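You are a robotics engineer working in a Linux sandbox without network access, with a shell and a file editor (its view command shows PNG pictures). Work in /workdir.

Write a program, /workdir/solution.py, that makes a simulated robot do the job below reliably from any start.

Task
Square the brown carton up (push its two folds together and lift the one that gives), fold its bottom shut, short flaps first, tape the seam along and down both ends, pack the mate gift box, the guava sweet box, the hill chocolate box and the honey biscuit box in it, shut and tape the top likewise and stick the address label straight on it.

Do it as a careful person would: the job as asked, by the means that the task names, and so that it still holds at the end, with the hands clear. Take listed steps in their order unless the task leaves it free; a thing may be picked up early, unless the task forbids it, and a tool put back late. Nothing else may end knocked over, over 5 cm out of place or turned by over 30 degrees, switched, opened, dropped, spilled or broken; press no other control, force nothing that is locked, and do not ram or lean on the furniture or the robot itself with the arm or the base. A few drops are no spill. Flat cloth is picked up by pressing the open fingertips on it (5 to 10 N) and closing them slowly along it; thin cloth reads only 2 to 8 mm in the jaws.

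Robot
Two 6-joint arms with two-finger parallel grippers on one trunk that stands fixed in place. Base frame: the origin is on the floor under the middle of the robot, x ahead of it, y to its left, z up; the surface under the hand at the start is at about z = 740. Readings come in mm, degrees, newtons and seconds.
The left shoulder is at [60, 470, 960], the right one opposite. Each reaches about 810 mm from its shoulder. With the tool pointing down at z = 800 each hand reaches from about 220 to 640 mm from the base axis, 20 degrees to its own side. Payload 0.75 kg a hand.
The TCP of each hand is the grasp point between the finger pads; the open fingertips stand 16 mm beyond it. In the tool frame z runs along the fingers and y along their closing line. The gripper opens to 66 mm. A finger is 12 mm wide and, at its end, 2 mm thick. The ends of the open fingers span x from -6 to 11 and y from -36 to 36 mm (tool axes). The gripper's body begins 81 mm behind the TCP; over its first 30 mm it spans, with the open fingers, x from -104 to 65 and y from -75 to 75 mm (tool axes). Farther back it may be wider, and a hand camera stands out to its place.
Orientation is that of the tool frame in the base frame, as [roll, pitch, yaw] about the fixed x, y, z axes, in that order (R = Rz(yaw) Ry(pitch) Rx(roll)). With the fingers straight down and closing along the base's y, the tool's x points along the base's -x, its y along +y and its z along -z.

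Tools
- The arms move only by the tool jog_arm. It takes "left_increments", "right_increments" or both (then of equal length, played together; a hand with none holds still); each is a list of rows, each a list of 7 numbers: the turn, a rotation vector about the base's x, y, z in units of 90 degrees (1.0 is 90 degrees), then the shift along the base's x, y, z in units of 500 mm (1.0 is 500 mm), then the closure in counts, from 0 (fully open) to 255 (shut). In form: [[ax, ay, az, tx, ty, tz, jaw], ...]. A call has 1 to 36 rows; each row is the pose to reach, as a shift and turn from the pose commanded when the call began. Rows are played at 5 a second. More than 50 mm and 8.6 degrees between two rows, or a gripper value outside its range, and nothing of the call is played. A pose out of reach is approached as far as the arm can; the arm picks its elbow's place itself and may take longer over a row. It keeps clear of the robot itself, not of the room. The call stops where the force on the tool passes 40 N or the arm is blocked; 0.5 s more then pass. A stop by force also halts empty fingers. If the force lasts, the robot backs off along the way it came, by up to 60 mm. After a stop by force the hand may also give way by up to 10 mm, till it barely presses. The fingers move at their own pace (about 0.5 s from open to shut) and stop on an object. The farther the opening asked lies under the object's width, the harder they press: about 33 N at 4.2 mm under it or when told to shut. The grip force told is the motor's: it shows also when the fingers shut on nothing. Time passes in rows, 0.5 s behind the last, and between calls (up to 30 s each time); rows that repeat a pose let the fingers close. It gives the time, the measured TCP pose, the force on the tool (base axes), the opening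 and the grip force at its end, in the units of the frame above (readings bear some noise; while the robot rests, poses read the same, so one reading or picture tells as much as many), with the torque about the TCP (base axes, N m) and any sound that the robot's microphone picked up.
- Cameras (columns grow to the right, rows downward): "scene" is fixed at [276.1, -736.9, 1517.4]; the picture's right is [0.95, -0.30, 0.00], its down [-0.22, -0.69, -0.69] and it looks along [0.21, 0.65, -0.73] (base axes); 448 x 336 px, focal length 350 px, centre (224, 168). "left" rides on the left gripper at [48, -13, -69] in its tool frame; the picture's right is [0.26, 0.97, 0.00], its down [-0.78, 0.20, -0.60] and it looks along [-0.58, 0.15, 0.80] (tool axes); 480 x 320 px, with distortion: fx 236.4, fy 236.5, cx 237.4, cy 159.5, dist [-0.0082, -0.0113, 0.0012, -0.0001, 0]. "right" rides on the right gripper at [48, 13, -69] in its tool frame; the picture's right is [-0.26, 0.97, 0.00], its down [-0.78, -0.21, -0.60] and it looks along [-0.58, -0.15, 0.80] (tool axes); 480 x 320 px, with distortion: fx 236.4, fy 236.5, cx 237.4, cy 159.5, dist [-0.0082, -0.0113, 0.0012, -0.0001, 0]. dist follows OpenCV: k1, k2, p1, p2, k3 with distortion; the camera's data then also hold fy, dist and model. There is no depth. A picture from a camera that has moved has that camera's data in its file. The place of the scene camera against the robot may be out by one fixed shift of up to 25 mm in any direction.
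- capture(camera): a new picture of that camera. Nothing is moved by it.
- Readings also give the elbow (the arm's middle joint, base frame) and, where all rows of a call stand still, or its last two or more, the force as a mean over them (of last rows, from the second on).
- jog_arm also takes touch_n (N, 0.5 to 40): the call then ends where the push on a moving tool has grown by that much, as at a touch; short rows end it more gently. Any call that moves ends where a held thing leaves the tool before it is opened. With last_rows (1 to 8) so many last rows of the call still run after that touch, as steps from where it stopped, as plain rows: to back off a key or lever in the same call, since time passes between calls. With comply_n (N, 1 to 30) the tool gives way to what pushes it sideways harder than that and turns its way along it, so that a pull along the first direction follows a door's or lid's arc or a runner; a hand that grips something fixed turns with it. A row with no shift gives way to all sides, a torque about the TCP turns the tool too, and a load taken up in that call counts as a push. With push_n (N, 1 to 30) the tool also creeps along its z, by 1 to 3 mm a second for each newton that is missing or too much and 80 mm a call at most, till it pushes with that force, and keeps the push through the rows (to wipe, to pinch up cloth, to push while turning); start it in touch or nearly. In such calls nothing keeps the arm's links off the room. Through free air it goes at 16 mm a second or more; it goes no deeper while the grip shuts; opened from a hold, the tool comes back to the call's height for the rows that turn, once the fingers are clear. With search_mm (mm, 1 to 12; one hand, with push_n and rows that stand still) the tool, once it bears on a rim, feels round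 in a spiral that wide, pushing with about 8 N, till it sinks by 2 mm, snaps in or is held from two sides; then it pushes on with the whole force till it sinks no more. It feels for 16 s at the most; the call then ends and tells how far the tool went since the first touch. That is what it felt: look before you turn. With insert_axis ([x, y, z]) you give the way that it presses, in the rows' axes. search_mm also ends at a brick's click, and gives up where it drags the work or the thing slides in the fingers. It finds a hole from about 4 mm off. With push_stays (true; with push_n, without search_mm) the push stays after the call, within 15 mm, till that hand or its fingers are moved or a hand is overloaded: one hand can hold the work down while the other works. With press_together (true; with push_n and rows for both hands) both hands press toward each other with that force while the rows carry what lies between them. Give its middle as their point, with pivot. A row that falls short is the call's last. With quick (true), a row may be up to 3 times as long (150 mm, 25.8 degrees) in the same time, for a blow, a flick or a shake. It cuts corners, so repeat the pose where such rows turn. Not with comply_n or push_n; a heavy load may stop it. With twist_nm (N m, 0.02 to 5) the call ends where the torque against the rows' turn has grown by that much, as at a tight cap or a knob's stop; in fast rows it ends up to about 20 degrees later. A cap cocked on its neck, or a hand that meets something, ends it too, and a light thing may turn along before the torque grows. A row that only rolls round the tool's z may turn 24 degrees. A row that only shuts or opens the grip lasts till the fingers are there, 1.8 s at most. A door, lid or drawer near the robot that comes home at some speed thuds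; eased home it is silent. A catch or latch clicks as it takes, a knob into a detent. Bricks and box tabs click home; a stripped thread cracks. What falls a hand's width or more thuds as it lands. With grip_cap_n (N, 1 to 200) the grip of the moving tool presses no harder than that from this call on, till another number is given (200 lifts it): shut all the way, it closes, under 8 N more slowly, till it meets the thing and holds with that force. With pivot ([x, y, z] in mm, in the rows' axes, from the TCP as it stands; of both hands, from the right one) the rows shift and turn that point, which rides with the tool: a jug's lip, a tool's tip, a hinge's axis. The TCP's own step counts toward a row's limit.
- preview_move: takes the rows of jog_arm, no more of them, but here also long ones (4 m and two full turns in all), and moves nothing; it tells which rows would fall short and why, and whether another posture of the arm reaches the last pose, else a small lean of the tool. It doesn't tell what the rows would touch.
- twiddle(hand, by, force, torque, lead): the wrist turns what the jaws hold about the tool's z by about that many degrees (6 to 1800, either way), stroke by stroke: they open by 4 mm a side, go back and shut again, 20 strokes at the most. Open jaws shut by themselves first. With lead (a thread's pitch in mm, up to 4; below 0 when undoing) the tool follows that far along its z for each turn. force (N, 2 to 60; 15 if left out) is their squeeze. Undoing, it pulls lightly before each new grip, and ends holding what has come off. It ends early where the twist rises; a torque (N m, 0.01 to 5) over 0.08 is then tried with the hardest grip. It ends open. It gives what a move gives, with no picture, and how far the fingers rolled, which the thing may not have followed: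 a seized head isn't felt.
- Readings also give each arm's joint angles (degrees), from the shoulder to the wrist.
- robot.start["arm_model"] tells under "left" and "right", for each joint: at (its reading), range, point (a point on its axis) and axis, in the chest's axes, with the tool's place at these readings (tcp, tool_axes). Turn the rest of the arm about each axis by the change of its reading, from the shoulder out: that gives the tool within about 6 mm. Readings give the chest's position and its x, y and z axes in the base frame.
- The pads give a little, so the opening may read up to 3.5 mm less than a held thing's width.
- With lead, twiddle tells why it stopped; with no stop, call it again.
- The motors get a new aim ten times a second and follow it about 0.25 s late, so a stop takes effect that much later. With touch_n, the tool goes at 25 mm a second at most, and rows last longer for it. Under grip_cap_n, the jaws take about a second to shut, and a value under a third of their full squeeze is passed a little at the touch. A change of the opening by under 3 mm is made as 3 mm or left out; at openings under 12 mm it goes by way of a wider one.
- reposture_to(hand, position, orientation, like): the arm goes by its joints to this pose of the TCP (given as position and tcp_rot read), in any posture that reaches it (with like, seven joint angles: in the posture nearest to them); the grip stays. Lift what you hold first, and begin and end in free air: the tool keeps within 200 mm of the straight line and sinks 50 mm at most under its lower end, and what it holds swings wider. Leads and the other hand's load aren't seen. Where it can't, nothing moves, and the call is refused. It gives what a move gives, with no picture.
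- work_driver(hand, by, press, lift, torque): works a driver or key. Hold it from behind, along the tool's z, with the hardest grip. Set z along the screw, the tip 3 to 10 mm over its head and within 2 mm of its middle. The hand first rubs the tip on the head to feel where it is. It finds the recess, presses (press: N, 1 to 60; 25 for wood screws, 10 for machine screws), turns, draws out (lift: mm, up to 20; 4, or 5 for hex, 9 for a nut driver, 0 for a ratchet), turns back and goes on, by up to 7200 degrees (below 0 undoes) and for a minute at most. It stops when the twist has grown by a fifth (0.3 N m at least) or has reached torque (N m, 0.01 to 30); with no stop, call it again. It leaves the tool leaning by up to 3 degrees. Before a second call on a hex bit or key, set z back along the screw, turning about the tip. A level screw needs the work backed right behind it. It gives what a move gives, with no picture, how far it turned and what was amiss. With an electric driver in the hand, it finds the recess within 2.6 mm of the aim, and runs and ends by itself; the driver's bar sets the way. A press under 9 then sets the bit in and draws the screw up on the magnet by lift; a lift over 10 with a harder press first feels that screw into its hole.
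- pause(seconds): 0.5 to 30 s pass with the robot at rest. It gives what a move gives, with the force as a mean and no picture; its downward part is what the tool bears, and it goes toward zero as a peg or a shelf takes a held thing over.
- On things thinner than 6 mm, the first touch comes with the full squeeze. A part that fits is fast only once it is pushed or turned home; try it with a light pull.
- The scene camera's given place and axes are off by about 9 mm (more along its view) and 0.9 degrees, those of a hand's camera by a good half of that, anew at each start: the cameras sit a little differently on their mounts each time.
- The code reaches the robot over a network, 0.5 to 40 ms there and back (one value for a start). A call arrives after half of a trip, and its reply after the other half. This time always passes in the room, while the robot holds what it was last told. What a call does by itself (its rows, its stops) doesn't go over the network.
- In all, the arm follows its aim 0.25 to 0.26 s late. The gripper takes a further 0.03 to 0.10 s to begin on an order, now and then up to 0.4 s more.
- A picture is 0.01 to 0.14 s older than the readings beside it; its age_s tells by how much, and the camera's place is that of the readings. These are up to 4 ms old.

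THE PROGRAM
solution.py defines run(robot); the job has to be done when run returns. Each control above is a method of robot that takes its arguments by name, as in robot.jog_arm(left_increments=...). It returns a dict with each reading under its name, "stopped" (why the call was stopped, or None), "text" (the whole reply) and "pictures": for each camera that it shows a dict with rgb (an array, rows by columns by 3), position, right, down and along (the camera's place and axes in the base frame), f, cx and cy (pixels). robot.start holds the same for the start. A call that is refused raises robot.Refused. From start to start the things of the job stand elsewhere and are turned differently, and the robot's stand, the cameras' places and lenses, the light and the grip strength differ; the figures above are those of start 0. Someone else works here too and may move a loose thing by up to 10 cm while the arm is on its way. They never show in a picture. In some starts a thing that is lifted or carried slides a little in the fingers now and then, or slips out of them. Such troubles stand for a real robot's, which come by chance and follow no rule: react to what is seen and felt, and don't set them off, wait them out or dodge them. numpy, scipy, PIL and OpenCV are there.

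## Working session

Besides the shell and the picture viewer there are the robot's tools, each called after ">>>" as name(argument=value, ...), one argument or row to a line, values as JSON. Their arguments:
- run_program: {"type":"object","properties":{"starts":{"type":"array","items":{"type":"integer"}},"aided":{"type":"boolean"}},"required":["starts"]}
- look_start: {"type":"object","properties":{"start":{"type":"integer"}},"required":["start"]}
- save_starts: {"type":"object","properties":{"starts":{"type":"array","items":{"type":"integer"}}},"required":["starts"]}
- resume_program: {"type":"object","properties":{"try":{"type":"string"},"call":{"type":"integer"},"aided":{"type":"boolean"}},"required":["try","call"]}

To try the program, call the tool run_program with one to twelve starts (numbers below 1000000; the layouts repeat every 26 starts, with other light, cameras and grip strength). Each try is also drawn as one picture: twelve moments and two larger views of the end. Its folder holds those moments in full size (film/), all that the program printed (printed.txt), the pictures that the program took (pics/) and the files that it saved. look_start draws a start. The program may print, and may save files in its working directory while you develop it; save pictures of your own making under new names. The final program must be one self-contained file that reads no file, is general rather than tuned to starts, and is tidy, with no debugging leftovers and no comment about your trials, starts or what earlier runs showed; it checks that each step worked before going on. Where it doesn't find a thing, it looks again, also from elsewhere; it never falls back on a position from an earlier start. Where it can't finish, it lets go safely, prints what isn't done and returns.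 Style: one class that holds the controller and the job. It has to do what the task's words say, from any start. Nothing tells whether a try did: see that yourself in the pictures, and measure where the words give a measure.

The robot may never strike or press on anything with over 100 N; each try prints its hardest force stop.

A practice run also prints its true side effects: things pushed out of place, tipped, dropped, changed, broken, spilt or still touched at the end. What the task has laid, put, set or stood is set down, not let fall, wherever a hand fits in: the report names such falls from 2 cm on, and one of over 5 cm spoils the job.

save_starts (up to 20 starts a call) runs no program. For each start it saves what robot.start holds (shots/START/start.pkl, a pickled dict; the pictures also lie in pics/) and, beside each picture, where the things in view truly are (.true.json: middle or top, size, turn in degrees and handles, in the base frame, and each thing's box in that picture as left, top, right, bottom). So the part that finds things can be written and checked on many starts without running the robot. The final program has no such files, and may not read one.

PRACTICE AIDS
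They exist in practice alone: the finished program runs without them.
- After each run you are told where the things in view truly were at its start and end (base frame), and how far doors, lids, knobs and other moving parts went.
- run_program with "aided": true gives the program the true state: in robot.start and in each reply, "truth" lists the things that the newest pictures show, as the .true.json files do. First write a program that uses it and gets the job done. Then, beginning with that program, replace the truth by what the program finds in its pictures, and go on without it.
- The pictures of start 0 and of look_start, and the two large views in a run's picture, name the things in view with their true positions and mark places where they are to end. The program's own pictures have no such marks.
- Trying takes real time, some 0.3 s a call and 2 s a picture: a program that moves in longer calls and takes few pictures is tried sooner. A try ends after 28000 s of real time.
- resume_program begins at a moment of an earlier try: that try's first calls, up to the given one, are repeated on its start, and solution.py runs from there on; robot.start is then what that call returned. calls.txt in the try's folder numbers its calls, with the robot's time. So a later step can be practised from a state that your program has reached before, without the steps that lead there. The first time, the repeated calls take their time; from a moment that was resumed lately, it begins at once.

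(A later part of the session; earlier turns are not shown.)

View /workdir/view/a.png

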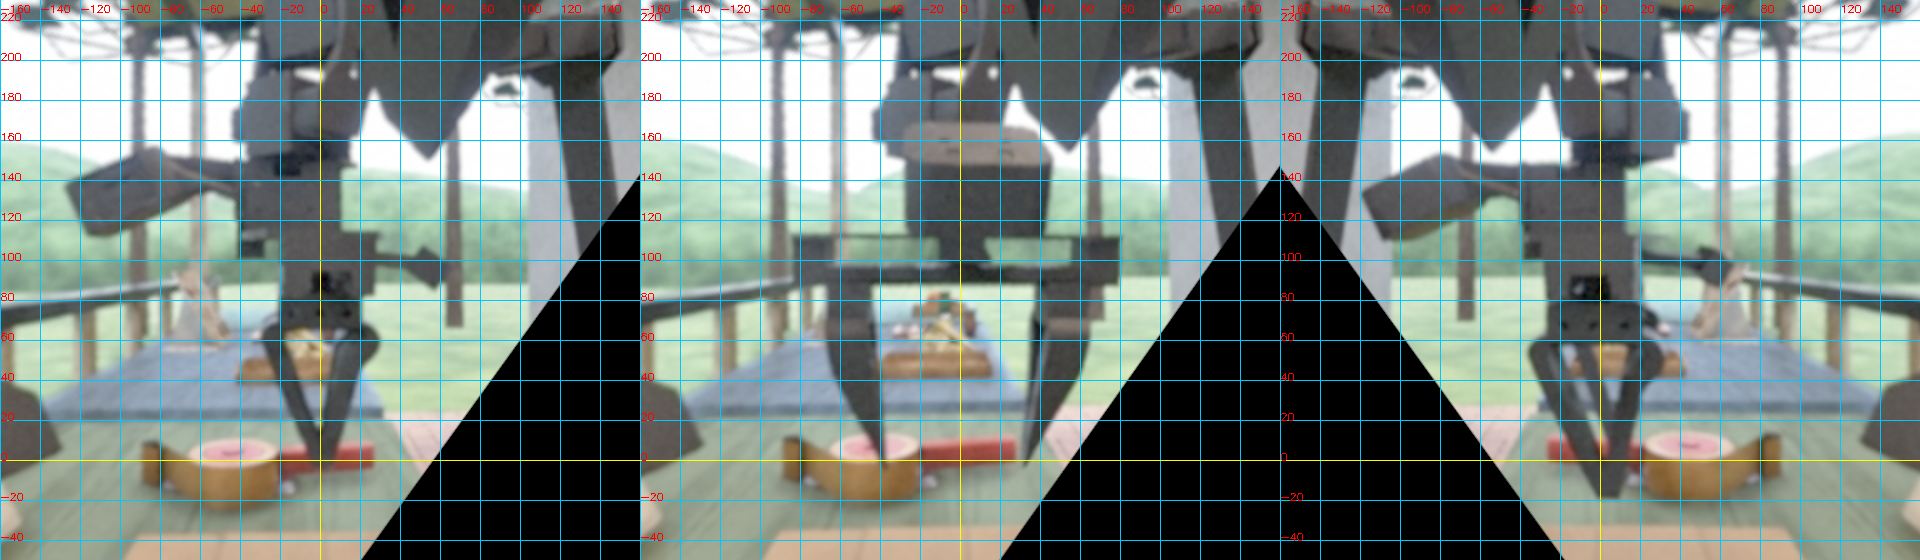

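```bash
cd /workdir; ls; wc -l src/*.py; cat src/a_head.py src/b_move.py
```

```text
__pycache__
build.sh
calib.py
calib2.py
calib3.py
calres.pkl
calres2.pkl
cam.py
colst.py
colst2.py
crop.py
dev.py
devrun.py
dry.py
fric.py
fric2.py
fric3.py
grip_view.py
job.py
kin.py
lg.py
mall.sh
mock.py
mont.py
ovl.py
pics
runs
sag.py
sag2.py
shots
solution.py
src
start0
t_cal.py
tr.py
view
vis.py
vv.py
vw.py
  267 src/a_head.py
  230 src/b_move.py
  156 src/c_see.py
  260 src/d_start.py
  197 src/e_open.py
   87 src/f_flaps.py
   96 src/g_tape.py
   64 src/h_pack.py
   51 src/i_label.py
   19 src/z_tail.py
 1427 total
"""Makes up, packs, tapes and labels a carton with two arms.

Lengths are in mm and angles in degrees. A pose is (TCP position, tool axes, opening).
The carton's own axes are `along` its seam, toward the robot, and `across` it, toward the left.
"""
import itertools
import re
from types import SimpleNamespace

import cv2
import numpy as np
from scipy.spatial.transform import Rotation

X, Y, Z = np.eye(3)
HANDS = LEFT, RIGHT = 'left', 'right'
SIDE = {LEFT: -1, RIGHT: 1}

# The robot.
SHOULDER = {LEFT: np.array([60.0, 470, 960]), RIGHT: np.array([60.0, -470, 960])}
UPPER_ARM, ELBOW_CRANK, FOREARM, WRIST, REACH = 305.9, 11.31, 300.0, 199.7, 590.0
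JOINT_LOW = np.array([-175, -104, 33, -175, -105, -175])
JOINT_HIGH = np.array([175, 70, 178, 175, 126, 175])
OPEN, FINGERTIP = 66.0, 16.0
STICTION = np.array([.2, .15, .4, .12, .12, .2])
# Spread of an arm's faults: joint zeros, place of the arm, place and turn of its camera.
FAULT_SPREAD = np.array([1, .4, .4, 3, 1.5, 3, 3, 3, 3, 3.5, 3.5, 3.5, .5, .5, .5])
EDGE_NOISE, CELL = 2.0, 4

# The things.
TABLE = 740.0
HALF_LENGTH, HALF_WIDTH, WALL, FLAP = 122.0, 87.0, 101.0, 86.0
BOXES = {'mate gift box': ('green', (105, 55, 40)), 'guava sweet box': ('red', (90, 54, 34)),
         'hill chocolate box': ('purple', (100, 48, 26)), 'honey biscuit box': ('yellow', (85, 55, 40))}
LABEL, LABEL_HEIGHT = (114, 76), 75
HANDLE, HUB, ROLLER = np.array([-52, -17, 0.0]), np.array([37, 10.5, 0]), np.array([141.5, -50.5, 0])
GUN_HULL = np.array([(x, y, z) for x, y in ((153, -58), (60, -48), (-153, -28), (-153, -6), (-5, 45), (37, 63), (80, 45)) for z in (-29, 29)])
# Where both arms reach the carton well, as (x, y, yaw of `across`).
BOTTOM_SPOT, TURN_SPOT, PACK_SPOT, TOP_SPOT = (372, -90, 67), (375, -60, 85), (360, -25, 85), (392, -90, 67)
# For each box: its place along the seam, the tool's lean toward the robot, and where along the box it is held.
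STACKS = {'mate gift box': (-52, 30, 0), 'hill chocolate box': (-52, 30, 0),
          'guava sweet box': (60, -3, -18), 'honey biscuit box': (60, -3, -18)}
# Colours as log(red / green) and log(blue / green), less those of the table.
TINTS = [('table', 0, 0), ('table', .07, -.09), ('table', -.05, .07), ('grey', .17, .22), ('grey', .1, .36),
         ('green', -.27, -.2), ('red', 1.1, .27), ('red', .75, .27), ('purple', .48, .68),
         ('yellow', .3, -.5), ('yellow', .5, -.7), ('card', .38, -.06), ('card', .53, -.2),
         ('orange', .8, -.15), ('orange', .8, -.55)]


def vec(*parts):
    return np.array(parts, float)


def norm(v):
    return float(np.linalg.norm(v))


def unit(v):
    return v / (norm(v) + 1e-12)


def wrap(angle, period=360):
    return (angle + period / 2) % period - period / 2


def sin(angle):
    return np.sin(np.radians(angle))


def cos(angle):
    return np.cos(np.radians(angle))


def heading(yaw):
    return vec(cos(yaw), sin(yaw), 0)


def yaw_of(v):
    return np.degrees(np.arctan2(v[1], v[0]))


def turn(rotation_vector):
    return cv2.Rodrigues(np.radians(rotation_vector))[0]


def turn_of(matrix):
    return Rotation.from_matrix(matrix).as_rotvec(degrees=True)


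def axes(z, x):
    """Tool axes with the fingers along z and the camera's side toward x."""
    z = unit(z)
    y = unit(np.cross(z, x))
    return np.column_stack([np.cross(y, z), y, z])


def leaning(camera_side, *leans):
    """Axes of a tool that points down and leans by each (direction, angle)."""
    return axes(-Z - sum(way * sin(angle) / cos(angle) for way, angle in leans), camera_side)


def tips_at(point, tool, opening, side=0):
    """The pose with the fingertips' middle (or, by `side`, one fingertip) at a point."""
    return point - tool @ vec(0, side * opening / 2, FINGERTIP), tool, opening


def shifted(pose, shift=0, opening=None):
    return pose[0] + shift, pose[1], pose[2] if opening is None else opening


def backed(pose, distance, opening=None):
    return shifted(pose, -distance * pose[1][:, 2], opening)


def raised(pose):
    return shifted(backed(pose, 25), 35 * Z)


def between(a, b, share):
    return a[0] + (b[0] - a[0]) * share, turn(turn_of(b[1] @ a[1].T) * share) @ a[1], b[2]


def steps(a, b, step, swing):
    return max(norm(b[0] - a[0]) / step, norm(turn_of(b[1] @ a[1].T)) / swing)


def watching(hand, eye, target, roll=0, opening=OPEN):
    """The pose from which a hand's camera sees a target just clear of the fingertips."""
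    tool = axes(target - eye, (SHOULDER[hand] - eye) * (1, 1, 0) - 400 * Z) @ turn(Z * roll) @ turn(Y * 22)
    return eye - tool @ vec(48, 13 * SIDE[hand], -69), tool, opening


def forward(hand, q):
    """TCP, tool axes and elbow at these joint angles."""
    side = SIDE[hand]
    upper = turn(Z * side * q[0]) @ turn(Y * (q[1] + ELBOW_CRANK))
    lower = upper @ turn(Y * (q[2] - ELBOW_CRANK))
    tool = lower @ turn(Z * side * q[3]) @ turn(Y * q[4]) @ turn(Z * side * q[5])
    elbow = SHOULDER[hand] + upper[:, 2] * UPPER_ARM
    return elbow + lower[:, 2] * FOREARM + tool[:, 2] * WRIST, tool, elbow


def inverse(hand, pose, flipped=False):
    """Joint angles for a pose; the arm is stretched toward one that is out of reach."""
    side = SIDE[hand]
    wrist = pose[0] - pose[1][:, 2] * WRIST - SHOULDER[hand]
    bend = np.degrees(np.arccos(np.clip((wrist @ wrist - UPPER_ARM ** 2 - FOREARM ** 2)
                                        / (2 * UPPER_ARM * FOREARM), -1, 1)))
    lean = yaw_of((wrist[2], norm(wrist[:2]))) - yaw_of((UPPER_ARM + FOREARM * cos(bend), FOREARM * sin(bend)))
    m = (turn(Z * yaw_of(wrist)) @ turn(Y * (lean + bend))).T @ pose[1]
    roll, pitch, spin = yaw_of(m[:, 2]), np.degrees(np.arccos(np.clip(m[2, 2], -1, 1))), yaw_of((-m[2, 0], m[2, 1]))
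    if flipped:
        roll, pitch, spin = wrap(roll + 180), -pitch, wrap(spin + 180)
    return vec(side * yaw_of(wrist), lean - ELBOW_CRANK, bend + ELBOW_CRANK, side * roll, pitch, side * spin)


def nudged(hand, pose, q, change):
    """A pose after a small change of its joint angles `q`."""
    (a, a_tool, _), (b, b_tool, _) = forward(hand, q), forward(hand, q + change)
    return pose[0] + b - a, b_tool @ a_tool.T @ pose[1], pose[2]


def sag(q):
    """How far the joints give under the arm's own weight."""
    return vec(0, sin(q[1] + ELBOW_CRANK) + .43 * sin(q[1] + q[2]), .62 * sin(q[1] + q[2]), 0, 0, 0)


def leeway(hand, pose, flipped=False):
    """Degrees between a pose and the nearest joint limit; below zero it is out of reach."""
    q = inverse(hand, pose, flipped)
    spare = REACH - norm(pose[0] - pose[1][:, 2] * WRIST - SHOULDER[hand])
    return min((q - JOINT_LOW).min(), (JOINT_HIGH - q).min(), spare / 2)


def hull(opening):
    """Points on the outside of the gripper, in tool axes."""
    points = [(x * (6 + .325 * d), y * (opening / 2 + 2 + .46 * d), d)
              for d in (0, 15, 30, 50, 75) for x in (-1, 1) for y in (-1, 1)]
    points += itertools.product((-22, 22), (-75, -38, 0, 38, 75), (97, 121))
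    points += itertools.product((-120, -85, -50), (-25, 25), (111, 156))
    points += itertools.product((45, 70), (-30, 30), (80, 125))
    points += itertools.product((-30, 30), (-30, 30), (160, 200, 240))
    return np.array(points) * (1, 1, -1) + Z * FINGERTIP


def block(foot, yaw, size):
    """An upright block as (middle, axes, half size)."""
    return vec(*foot) + Z * size[2] / 2, turn(Z * yaw), vec(*size) / 2


def clearance(points, blocks):
    """Least distance from points to blocks, negative inside."""
    return min((np.abs((points - middle) @ frame) - half).max(1).min() for middle, frame, half in blocks)


def quad(corner, a, b):
    return np.array([corner, corner + a, corner + a + b, corner + b])


def plate(middle, a, b):
    return quad(middle - a / 2 - b / 2, a, b)


def faces(middle, frame, half):
    """The top and the sides of a block."""
    a, b, c = (frame * half).T
    return np.array([plate(middle + c, 2 * a, 2 * b)] + [plate(middle + s * u, 2 * v, 2 * c)
                                                         for u, v in ((a, b), (b, a)) for s in (-1, 1)])


def flat_shape(x, y, yaw):
    """The flat carton, by the middle of its left fold and the way to the right one."""
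    fold, u, w = vec(x, y, TABLE), heading(yaw), heading(yaw + 90)
    sheets = (2, 170, 267, 10.5), (170, 410, 275, 13), (2, 240, 274, 3), (240, 410, 267, 6)
    return np.array([plate(fold + u * (a + b) / 2 + Z * z, u * (b - a), w * width) for a, b, width, z in sheets])


def tube_shape(x, y, yaw, angle):
    """The opened carton on its side, given like the flat one, with the angle at its right foot."""
    u, w = heading(yaw), heading(yaw + 90)
    foot, floor, wall = vec(x, y, TABLE + 2), u * 2 * HALF_LENGTH, (u * cos(angle) + Z * sin(angle)) * 2 * HALF_WIDTH
    return np.array([plate(foot + floor / 2 + k * (wall + 2 * Z), floor, w * 275) for k in (0, 1)]
                    + [plate(foot + wall / 2 + k * floor + (4 * k - 2) * u, wall, w * 267) for k in (0, 1)])


def carton_shape(rim, x, y, yaw, shear, near, far, back, front):
    """The standing carton, with its flaps folded in by the four angles."""
    a, b, quads = heading(yaw + 90) * (HALF_LENGTH + 1.5), heading(yaw + shear) * (HALF_WIDTH + 1.5), []
    for out, side, top, angle in (a, b, rim - 4, near), (-a, b, rim - 4, far), (b, a, rim, back), (-b, a, rim, front):
        inward = unit(np.cross(np.cross(out, side), side))
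        quads.append(quad(vec(x, y, TABLE) + out - side, 2 * side, Z * (top - TABLE)))
        width = side - 3 * unit(side)
        quads.append(quad(vec(x, y, top) + out - width, 2 * width, FLAP * (Z * cos(angle) + inward * sin(angle))))
    return np.array(quads)


def gun_shape(origin, frame):
    """The red parts of the tape gun: its handle and the hub of the roll."""
    rim = [HUB + 36 * heading(a) + 27 * Z for a in range(0, 360, 20)]
    hub = [[HUB + 27 * Z, rim[k - 2], rim[k - 1], rim[k]] for k in range(0, 18, 2)]
    return np.vstack([faces(vec(-93, -17, 0), np.eye(3), vec(60, 11, 15)), hub]) @ frame.T + origin


def outline(quads, shape):
    """Points on the outline of quads in a picture, as (face, edge, share of it, outward normal)."""
    sides = np.roll(quads, -1, 1) - quads
    length = np.linalg.norm(sides, axis=2)
    counts = np.clip(length // 5, 1, 60).astype(int).ravel()
    face, edge = np.divmod(np.repeat(np.arange(len(counts)), counts), 4)
    share = np.concatenate([(np.arange(n) + .5) / n for n in counts])
    point = quads[face, edge] + share[:, None] * sides[face, edge]
    normal = sides[face, edge][:, ::-1] * (1, -1) / (length[face, edge, None] + 1e-9)

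    def covered(p):
        offset = p[:, None, None] - quads
        cross = sides[..., 0] * offset[..., 1] - sides[..., 1] * offset[..., 0]
        return ((cross > 0).all(2) | (cross < 0).all(2)).any(1)

    ahead, behind = covered(point + .4 * normal), covered(point - .4 * normal)
    keep = (ahead != behind) & (point > 5).all(1) & (point < vec(shape[1], shape[0]) - 6).all(1)
    return face[keep], edge[keep], share[keep], (normal * np.where(ahead, -1, 1)[:, None])[keep]


def sample(image, pixels):
    pixels = pixels.astype(np.float32)
    return cv2.remap(image, pixels[..., 0], pixels[..., 1], cv2.INTER_LINEAR)


class CartonJob:
    """The controller and the job. A step that cannot be done raises RuntimeError."""

    def __init__(self, robot):
        self.robot, self.now = robot, robot.start
        self.fault = {h: np.zeros(15) for h in HANDS}
        self.goal, self.lead, self.aim, self.command, self.drift = {}, {}, {}, {}, {}
        for hand in HANDS:
            self.take_up(hand, self.unsagged(hand))
        self.load = {h: np.zeros((0, 3)) for h in HANDS}
        self.table_tint = {h: vec(-.18, -.22) for h in HANDS}
        self.cells = np.stack(np.broadcast_arrays(*np.mgrid[140:800:CELL, -820:520:CELL], TABLE), -1)
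        self.obstacles = {'table': block((400, 0, TABLE - 100), 0, (2000, 3000, 100)),
                          'stand': block((0, 0, 0), 0, (380, 1300, 833))}
        self.floor = self.tabletop = self.keep_free = self.flat = self.tube = self.carton = self.gun = self.gun_grip = self.label = None
        self.boxes, self.packed, self.heard, self.unsure, self.owed = {}, [], '', set(), {}

    # Moving

    def joints(self, hand):
        return np.delete(self.now[hand + '_joint angles'], 2)

    def read(self, hand):
        """The pose that the motors tell."""
        tool = Rotation.from_euler('xyz', self.now[hand + '_tcp_rot'], degrees=True).as_matrix()
        return vec(*self.now[hand + '_position']), tool, self.now[hand + '_grip_width']

    def unsagged(self, hand):
        """The command that would hold the hand where it is."""
        return nudged(hand, self.read(hand), self.joints(hand), -sag(self.joints(hand)))

    def flipped(self, hand):
        return self.joints(hand)[4] < 0

    def corrected(self, hand, pose, sign, flipped=None):
        """Turns a motor pose into the true one (sign 1), or a true one into the motors' (sign -1)."""
        fault = sign * self.fault[hand]
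        q = inverse(hand, pose, self.flipped(hand) if flipped is None else flipped)
        return shifted(nudged(hand, pose, q, fault[:6]), fault[6:9])

    def pose(self, hand):
        return self.corrected(hand, self.read(hand), 1)

    def tips(self, hand, side=0):
        position, tool, opening = self.pose(hand)
        return position + tool @ vec(0, side * opening / 2, FINGERTIP)

    def lag(self, hand):
        return self.goal[hand][0] - self.pose(hand)[0]

    def force(self, hand):
        return vec(*self.now.get(hand + '_mean force', self.now[hand + '_force']))

    def holds(self, hand, width, play=5):
        return abs(self.read(hand)[2] + 1 - width) < play

    def take_up(self, hand, command):
        """Starts afresh from the pose that the robot holds as its command."""
        q = inverse(hand, command, self.flipped(hand))
        self.command[hand], self.aim[hand] = command, nudged(hand, command, q, sag(q))
        self.goal[hand], self.drift[hand] = self.corrected(hand, self.aim[hand], 1), (q + sag(q), np.zeros(6))
        self.drop_lead(hand)

    def commanded(self, hand, aim):
        """The pose to command so that the joints, which sag and stick, come to a motor pose."""
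        q, (last, drift) = inverse(hand, aim, self.flipped(hand)), self.drift[hand]
        drift = np.clip(drift + (q - last) / .15, -1, 1)
        self.aim[hand], self.drift[hand] = aim, (q, drift)
        return nudged(hand, aim, q, (STICTION + vec(0, sag(q)[1] / 2, 0, 0, 0, 0)) * drift - sag(q))

    def send(self, rows, **options):
        """Plays rows of motor poses. Returns why it stopped: None, 'touch', 'slip' or 'jam'."""
        pace = 3 if 'quick' in options else 1
        queue = [{h: self.commanded(h, r[min(k, len(r) - 1)]) for h, r in rows.items()} for k in range(max(map(len, rows.values())))]
        while queue:
            part, done, queue, self.owed = [self.command], [], [self.owed | row for row in queue], {}
            for k, row in enumerate(queue):
                count = 1 + int(max(steps(part[-1][h], row[h], 49 * pace, 8.4 * pace) for h in row))
                part, done = part + [{h: between(part[-1][h], row[h], (n + 1) / count) for h in row} for n in range(count)], done + [k] * count
            increments = {h + '_increments': [np.r_[turn_of(r[h][1] @ part[0][h][1].T) / 90, (r[h][0] - part[0][h][0]) / 500,
                                                    np.clip(255 * (1 - r[h][2] / OPEN), 0, 255)].tolist()
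                                              for r in part[1:37]] for h in queue[0]}
            self.now = self.robot.jog_arm(**increments, **options)
            self.heard += ' '.join(re.findall('heard:.*', self.now['text']))
            why = self.now['stopped']
            if not why:
                self.command = self.command | part[:37][-1]
                queue = queue[done[36]:] if len(done) > 36 else []
                continue
            number = re.search(r'row (\d+)', why)
            k = int(np.clip(int(number.group(1)) if number else 1, 1, len(done)))
            self.owed = {h: queue[0].get(h, self.command[h]) for h in HANDS if h not in rows}
            self.command = self.command | part[k]
            for hand in HANDS:
                self.command[hand] = shifted(self.unsagged(hand), 0, self.command[hand][2])
                self.unsure.add(hand)
            if 'held thing' in why and not any(len(self.load[h]) for h in HANDS):
                queue = queue[done[k - 1] + 1:] or queue[-1:]
                continue
            for hand in rows:
                self.take_up(hand, self.command[hand])
            return 'touch' if 'as was asked' in why else 'slip' if 'held thing' in why else 'jam'
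        return None

    def move(self, ways, step=30, swing=7, hold=0, **options):
        """Takes the hands in straight lines, and together, through their lists of poses."""
        rows, last = {h: [] for h in ways}, dict(self.aim)
        for poses in zip(*ways.values()):
            aims = {h: self.corrected(h, (p[0] + self.lead[h][0], self.lead[h][1] @ p[1], p[2]), -1)
                    for h, p in zip(ways, poses)}
            count = max(1, int(np.ceil(max(steps(last[h], aims[h], step, swing) for h in ways))))
            for h in ways:
                rows[h] += [between(last[h], aims[h], (k + 1) / count) for k in range(count)]
            last = aims
        self.goal.update({h: way[-1] for h, way in ways.items()})
        return self.send({h: r + r[-1:] * hold for h, r in rows.items()}, **options)

    def go(self, hand, *poses, **options):
        return self.move({hand: poses}, **options)

    def grip(self, hands, opening, **options):
        self.goal.update({h: shifted(self.goal[h], 0, opening) for h in hands})
        return self.send({h: [shifted(self.aim[h], 0, opening)] for h in hands}, **options)

    def correct_lead(self, hand, gain=1.0, limit=45):
        shift, twist = self.lead[hand]
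        shift = shift + gain * self.lag(hand)
        miss = turn_of(self.goal[hand][1] @ self.pose(hand)[1].T)
        self.lead[hand] = unit(shift) * min(norm(shift), limit), turn(miss * (gain == 1)) @ twist

    def settle(self, hands, tolerance=2.5, tries=2):
        """Makes up for the soft joints until the hands stand at their goals."""
        for _ in range(tries):
            if max(norm(self.lag(h)) for h in hands) < tolerance:
                return
            for h in hands:
                self.correct_lead(h)
            self.move({h: [self.goal[h]] for h in hands})

    def follow(self, ways, gain=.6, limit=30):
        """Leads the hands through poses against a load, pose by pose. Returns whether they got through."""
        for poses in zip(*ways.values()):
            stop = self.move({h: [p] for h, p in zip(ways, poses)}, step=12)
            if stop == 'jam' or max(norm(self.force(h)) for h in ways) > limit:
                return False
            for h in ways:
                self.correct_lead(h, gain)
        return True

    def drop_lead(self, *hands):
        self.lead.update({h: (np.zeros(3), np.eye(3)) for h in hands})

    def body(self, hand, pose):
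        """Points on the gripper, its load and the underside of the forearm."""
        forearm = np.linspace(pose[0] - pose[1][:, 2] * WRIST, forward(hand, inverse(hand, pose))[2], 5) - 30 * Z
        return np.vstack([np.vstack([hull(pose[2]), self.load[hand]]) @ pose[1].T + pose[0], forearm])

    def blocks(self, *without):
        return [b for name, b in self.obstacles.items() if name not in without]

    def route(self, hand, start, end, opening, blocks):
        """Joint angles along a free way between two sets of them, lifted as little as needed."""
        def lifted(q, angle):
            up = forward(hand, q - vec(0, angle, 0, 0, 0, 0))
            pose = up[0] + (forward(hand, q)[1] - up[1])[:, 2] * WRIST, forward(hand, q)[1]
            return np.clip(inverse(hand, pose, q[4] < 0), JOINT_LOW, JOINT_HIGH)

        best = None
        for rise, fall in (0, 0), (10, 0), (0, 10), (10, 10), (20, 8), (8, 20), (20, 20), (32, 15), (15, 32), (35, 35):
            knots = [start] + [lifted(q, a) for q, a in ((start, rise), (end, fall)) if a] + [end]
            way = np.vstack([start] + [np.linspace(a, b, 2 + int(np.abs(b - a).max() / 3))[1:]
                                       for a, b in zip(knots, knots[1:])])
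            poses = [(*forward(hand, q)[:2], opening) for q in way]
            gaps = np.array([clearance(self.body(hand, p), blocks) for p in poses])
            gone = np.cumsum([0] + [norm(a[0] - b[0]) for a, b in zip(poses, poses[1:])])
            spare = (gaps - np.minimum(22, np.minimum(gaps[0] + gone / 8, gaps[-1] + (gone[-1] - gone) / 8))).min()
            if best is None or spare > best[0] + 2:
                best = spare, way
            if spare > -4:
                break
        return best[1]

    def travel(self, ways, step=75, swing=16, hold=1):
        """Takes the hands quickly by their joints through lists of poses, round what is in the way."""
        rows = {}
        for hand, way in ways.items():
            blocks, flipped = self.blocks(), self.flipped(hand)
            for other in set(HANDS) - set(ways):
                position, tool, _ = self.pose(other)
                blocks.append((position + tool @ vec(-20, 0, -140), tool, vec(95, 70, 70)))
            last, poses, q = self.aim[hand], [], inverse(hand, self.aim[hand], flipped)
            for pose in way:
                if leeway(hand, pose, flipped) < -8:
                    raise RuntimeError(f'the {hand} hand does not reach {pose[0].round()}')
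                route = self.route(hand, q, inverse(hand, self.corrected(hand, pose, -1), flipped), pose[2], blocks)
                fine = [(*forward(hand, a + (b - a) * k / 3)[:2], pose[2]) for a, b in zip(route, route[1:]) for k in (1, 2, 3)]
                for this, following in zip(fine, fine[1:] + [None]):
                    if following is None or steps(last, following, step, swing) > 1:
                        poses.append(last := this)
                q = route[-1]
            rows[hand] = poses + poses[-1:] * hold
            self.goal[hand] = way[-1]
        self.drop_lead(*ways)
        stop = self.send(rows, quick=True)
        if stop == 'jam':
            raise RuntimeError('an arm was stopped on its way')
        for hand in self.unsure & set(ways) if hold and not stop else ():
            (position, tool, opening), aim, read = self.command[hand], self.aim[hand], self.read(hand)
            self.command[hand] = position + read[0] - aim[0], read[1] @ aim[1].T @ tool, opening
            self.unsure.remove(hand)
        return stop

    def repose(self, hand, pose, flipped):
        """Goes to a pose in free air, with the wrist bent the other way if need be."""
        if flipped == self.flipped(hand):
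            self.travel({hand: [pose]})
            return
        aim = shifted(self.corrected(hand, pose, -1, flipped), 0, self.aim[hand][2])
        self.now = self.robot.reposture_to(
            hand=hand, position=aim[0].tolist(), like=np.insert(inverse(hand, aim, flipped), 2, 0).tolist(),
            orientation=Rotation.from_matrix(aim[1]).as_euler('xyz', degrees=True).tolist())
        if self.now['stopped']:
            raise RuntimeError('an arm was stopped on its way')
        self.take_up(hand, aim)
        self.unsure.discard(hand)
        self.owed.pop(hand, None)

    def resting(self, hand):
        return watching(hand, vec(300, -SIDE[hand] * 330 - 70, 1180), vec(345, -90, 845))
```

```bash
cd /workdir; cat src/c_see.py
```

```text
    # Seeing

    def look(self, hand):
        """A picture from a hand's camera, with a mask for each colour."""
        reply = self.robot.capture(camera=hand)
        return self.view_of(hand, reply['pictures'][hand], self.joints(hand), self.read(hand))

    def view_of(self, hand, shot, joints, pose):
        lens = np.array([[shot['f'], 0, shot['cx']], [0, shot.get('fy', shot['f']), shot['cy']], [0, 0, 1]])
        rgb = cv2.undistort(shot['rgb'], lens, vec(*shot.get('dist', [0] * 5))).astype(np.float32)
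        view = SimpleNamespace(hand=hand, lens=lens, rgb=rgb, joints=joints, eye=vec(*shot['position']),
                               axes=np.column_stack([shot['right'], shot['down'], shot['along']]))
        fingers = np.zeros(rgb.shape[:2], np.uint8)
        for side in (-1, 1):
            corners = [vec(x * (8 + .325 * d), side * (pose[2] / 2 - 2 + y * (6 + .46 * d)), FINGERTIP + 2 - d)
                       for d in (0, 72) for x in (-1, 1) for y in (0, 1)]
            pixels = self.project(view, corners @ pose[1].T + pose[0], np.zeros(15))
            cv2.fillConvexPoly(fingers, cv2.convexHull(pixels.astype(np.int32)), 1)
        scene = rgb[..., 1][(fingers == 0) & (rgb.min(2) < 190)]
        smooth = cv2.GaussianBlur(rgb, (0, 0), .7) * np.float32(np.clip(105 / np.median(scene), 1, 2.5))
        light = np.log(smooth + 8)
        tint = light[..., ::2] - light[..., 1:2]
        table = (np.abs(tint - self.table_tint[hand]).max(2) < .13) & (tint.max(2) < -.06) & (smooth[..., 1] > 50)
        if table.mean() > .05:
            self.table_tint[hand] = np.median(tint[table], 0)
        tint = tint - self.table_tint[hand].astype(np.float32)
        nearest = np.argmin([(tint[..., 0] - r) ** 2 + (tint[..., 1] - b) ** 2 for _, r, b in TINTS], 0)
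        names = [name for name, _, _ in TINTS]
        nearest[(smooth.max(2) < 13) | (fingers > 0) & (smooth.max(2) < 90)] = names.index('grey')
        masks = {name: (np.array(names) == name)[nearest].astype(np.float32) for name in set(names)}
        masks['white'] = masks['grey'] * (smooth.min(2) > 150)
        masks['hidden'] = cv2.morphologyEx(masks['grey'] - masks['white'], cv2.MORPH_OPEN, np.ones((4, 4)))
        for name, size in ('card', 5), ('white', 7), ('red', 7), ('purple', 7), ('yellow', 7), ('green', 11):
            solid = cv2.medianBlur(masks[name], 3)
            masks[name] = cv2.morphologyEx(solid, cv2.MORPH_CLOSE, cv2.getStructuringElement(cv2.MORPH_ELLIPSE, (size, size)))
        view.masks = masks
        return view

    def camera(self, view, fault=None):
        """The true place and axes of the camera that took a view."""
        fault = self.fault[view.hand] if fault is None else fault
        read, tool, _ = forward(view.hand, view.joints)
        true, true_tool, _ = forward(view.hand, view.joints + fault[:6])
        eye = true + fault[6:9] + true_tool @ ((view.eye - read) @ tool + fault[9:12])
        return eye, true_tool @ tool.T @ view.axes @ turn(fault[12:])

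    def project(self, view, points, fault=None):
        eye, frame = self.camera(view, fault)
        rays = (points - eye) @ frame @ view.lens.T
        return rays[..., :2] / np.maximum(rays[..., 2:], 1)

    def floor_map(self, views, colour, height):
        """Per cell of the table: 1 where the views show the colour at that height, -1 where another, 0 if hidden."""
        votes, weights = 0, 1e-3
        for view in views:
            pixels = self.project(view, self.cells + Z * height)
            rays = self.cells + Z * height - view.eye
            seen = sample(1 - view.masks['hidden'] * (.7 if colour == 'white' else 1), pixels)
            seen = seen * (rays[..., 2] ** 2 / (rays ** 2).sum(2)) ** 2
            votes, weights = votes + seen * (2 * sample(view.masks[colour], pixels) - 1), weights + seen
        return (votes / (weights + .05)).astype(np.float32)

    def scan(self, views, colour, height, size, yaws, allowed=True):
        """Where a level rectangle of a colour fits best, as (x, y, yaw) and a score up to 1."""
        chart, best = self.floor_map(views, colour, height), (None, -1)
        half = int(np.hypot(*size) / 2 / CELL) + 6
        grid = np.stack(np.mgrid[-half:half + 1, -half:half + 1], -1) * CELL
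        for yaw in yaws:
            out = (np.abs(grid @ turn(Z * yaw)[:2, :2]) - vec(*size) / 2).max(2)
            inner, rim = out < 0, (out > 3) & (out < 22)
            score = cv2.filter2D(chart, -1, (.6 * inner / inner.sum() - .4 * rim / rim.sum()).astype(np.float32),
                                 borderType=cv2.BORDER_CONSTANT) * allowed
            if score.max() > best[1]:
                best = vec(*self.cells[np.unravel_index(score.argmax(), score.shape)][:2], yaw), score.max()
        return best

    def cover(self, views, shape, guess, strides):
        """Shifts a model of card until its silhouettes cover the card in the views."""
        charts = [cv2.resize(2 * v.masks['card'] - 1 + v.masks['hidden'], None, fx=.25, fy=.25, interpolation=cv2.INTER_AREA)
                  for v in views]

        def score(values):
            total = 0
            for view, chart in zip(views, charts):
                silhouette = np.zeros(chart.shape, np.uint8)
                for corners in np.clip(self.project(view, shape(values)) * 2, -8000, 8000).astype(np.int32):
                    cv2.fillConvexPoly(silhouette, corners, 1, shift=3)
                total += (chart * silhouette).sum()
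            return total

        best = vec(*guess)
        for scale, stride in itertools.product((4, 4, 4, 2, 2, 1, 1), np.diag(strides)[np.nonzero(strides)]):
            best = max((best, best + stride * scale, best - stride * scale), key=score)
        return best

    def edges(self, view, colour, quads, reach):
        """Seeks the colour's edge across the model's outline: which points, their normals and where it was found."""
        face, edge, share, normal = outline(self.project(view, quads), view.rgb.shape)
        if not len(face):
            return None
        start = self.project(view, quads[face, edge] * (1 - share[:, None]) + quads[face, (edge + 1) % 4] * share[:, None])
        steps = np.arange(-reach - 4, reach + 4.1, .5)
        lines = start[:, None] + steps[:, None] * normal[:, None]
        total = np.cumsum(sample(view.masks[colour], lines), 1)
        fall, where = (2 * total[:, 8:-8] - total[:, :-16] - total[:, 16:]) / 8, steps[8:-8] + .25
        best = np.argmax(fall - .25 * np.abs(where) / reach, 1)
        shades = sample(view.rgb, lines)
        slope = np.linalg.norm(shades[:, 2:] - shades[:, :-2], axis=2) ** 3 * (np.abs(steps[1:-1] - where[best, None]) < 1.8)
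        found = start + normal * (slope @ steps[1:-1] / (slope.sum(1) + 1e-9))[:, None]
        shown = 1 - view.masks['hidden'] * (colour != 'white')
        good = (fall.max(1) > .55) & (sample(shown, (found + 4 * normal)[None])[0] > .5)
        open_view = sample(shown, (start + 4 * normal)[None])[0] > .5
        return SimpleNamespace(view=view, face=face[good], edge=edge[good], share=share[good, None],
                               normal=normal[good], found=found[good], expected=(open_view | good).sum())

    def fit(self, views, model, guess, spread, reaches=(14, 8, 4, 3), calibrate=False):
        """Fits a model, which gives (colour, quads) pairs, to the outlines in the views.

        With `calibrate` the arms' faults are fitted along with it. Returns the values, their
        uncertainty, and the share of the outline in view that agrees."""
        n = len(guess)
        prior, spread = vec(*guess), vec(*spread)
        values = prior.copy()
        if calibrate:
            prior, spread = np.r_[prior, np.zeros(30)], np.r_[spread, FAULT_SPREAD, FAULT_SPREAD]
            values = np.r_[values, self.fault[LEFT], self.fault[RIGHT]]

        def faults(v):
            return dict(zip(HANDS, v[n:].reshape(2, -1))) if calibrate else self.fault

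        def misses(v):
            parts, fault, out = model(v[:n]), faults(v), []
            for k, m in marks:
                quads = parts[k][1]
                points = quads[m.face, m.edge] * (1 - m.share) + quads[m.face, (m.edge + 1) % 4] * m.share
                out.append(((self.project(m.view, points, fault[m.view.hand]) - m.found) * m.normal).sum(1))
            return np.concatenate(out)

        for reach in reaches:
            marks = [(k, self.edges(view, colour, quads, reach))
                     for view in views for k, (colour, quads) in enumerate(model(values[:n]))]
            marks = [(k, m) for k, m in marks if m]
            if sum(len(m.face) for _, m in marks) < 8:
                return values[:n], spread[:n], 0
            miss = left = misses(values)
            slope = np.array([misses(values + step) - miss for step in np.eye(len(values)) * .02]).T / .02
            for scale in (reach, reach / 2, reach / 4, reach / 4):
                weighted = slope.T / (1 + (left / scale) ** 2) / EDGE_NOISE ** 2
                information = weighted @ slope + np.diag(spread ** -2.0)
                step = -np.linalg.solve(information, weighted @ miss + (values - prior) / spread ** 2)
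                left = miss + slope @ step
            values = values + step
            self.fault = faults(values)
        agree = (np.abs(left) < 2).sum() / sum(m.expected for _, m in marks)
        return values[:n], np.sqrt(np.diag(np.linalg.inv(information)))[:n], agree
```

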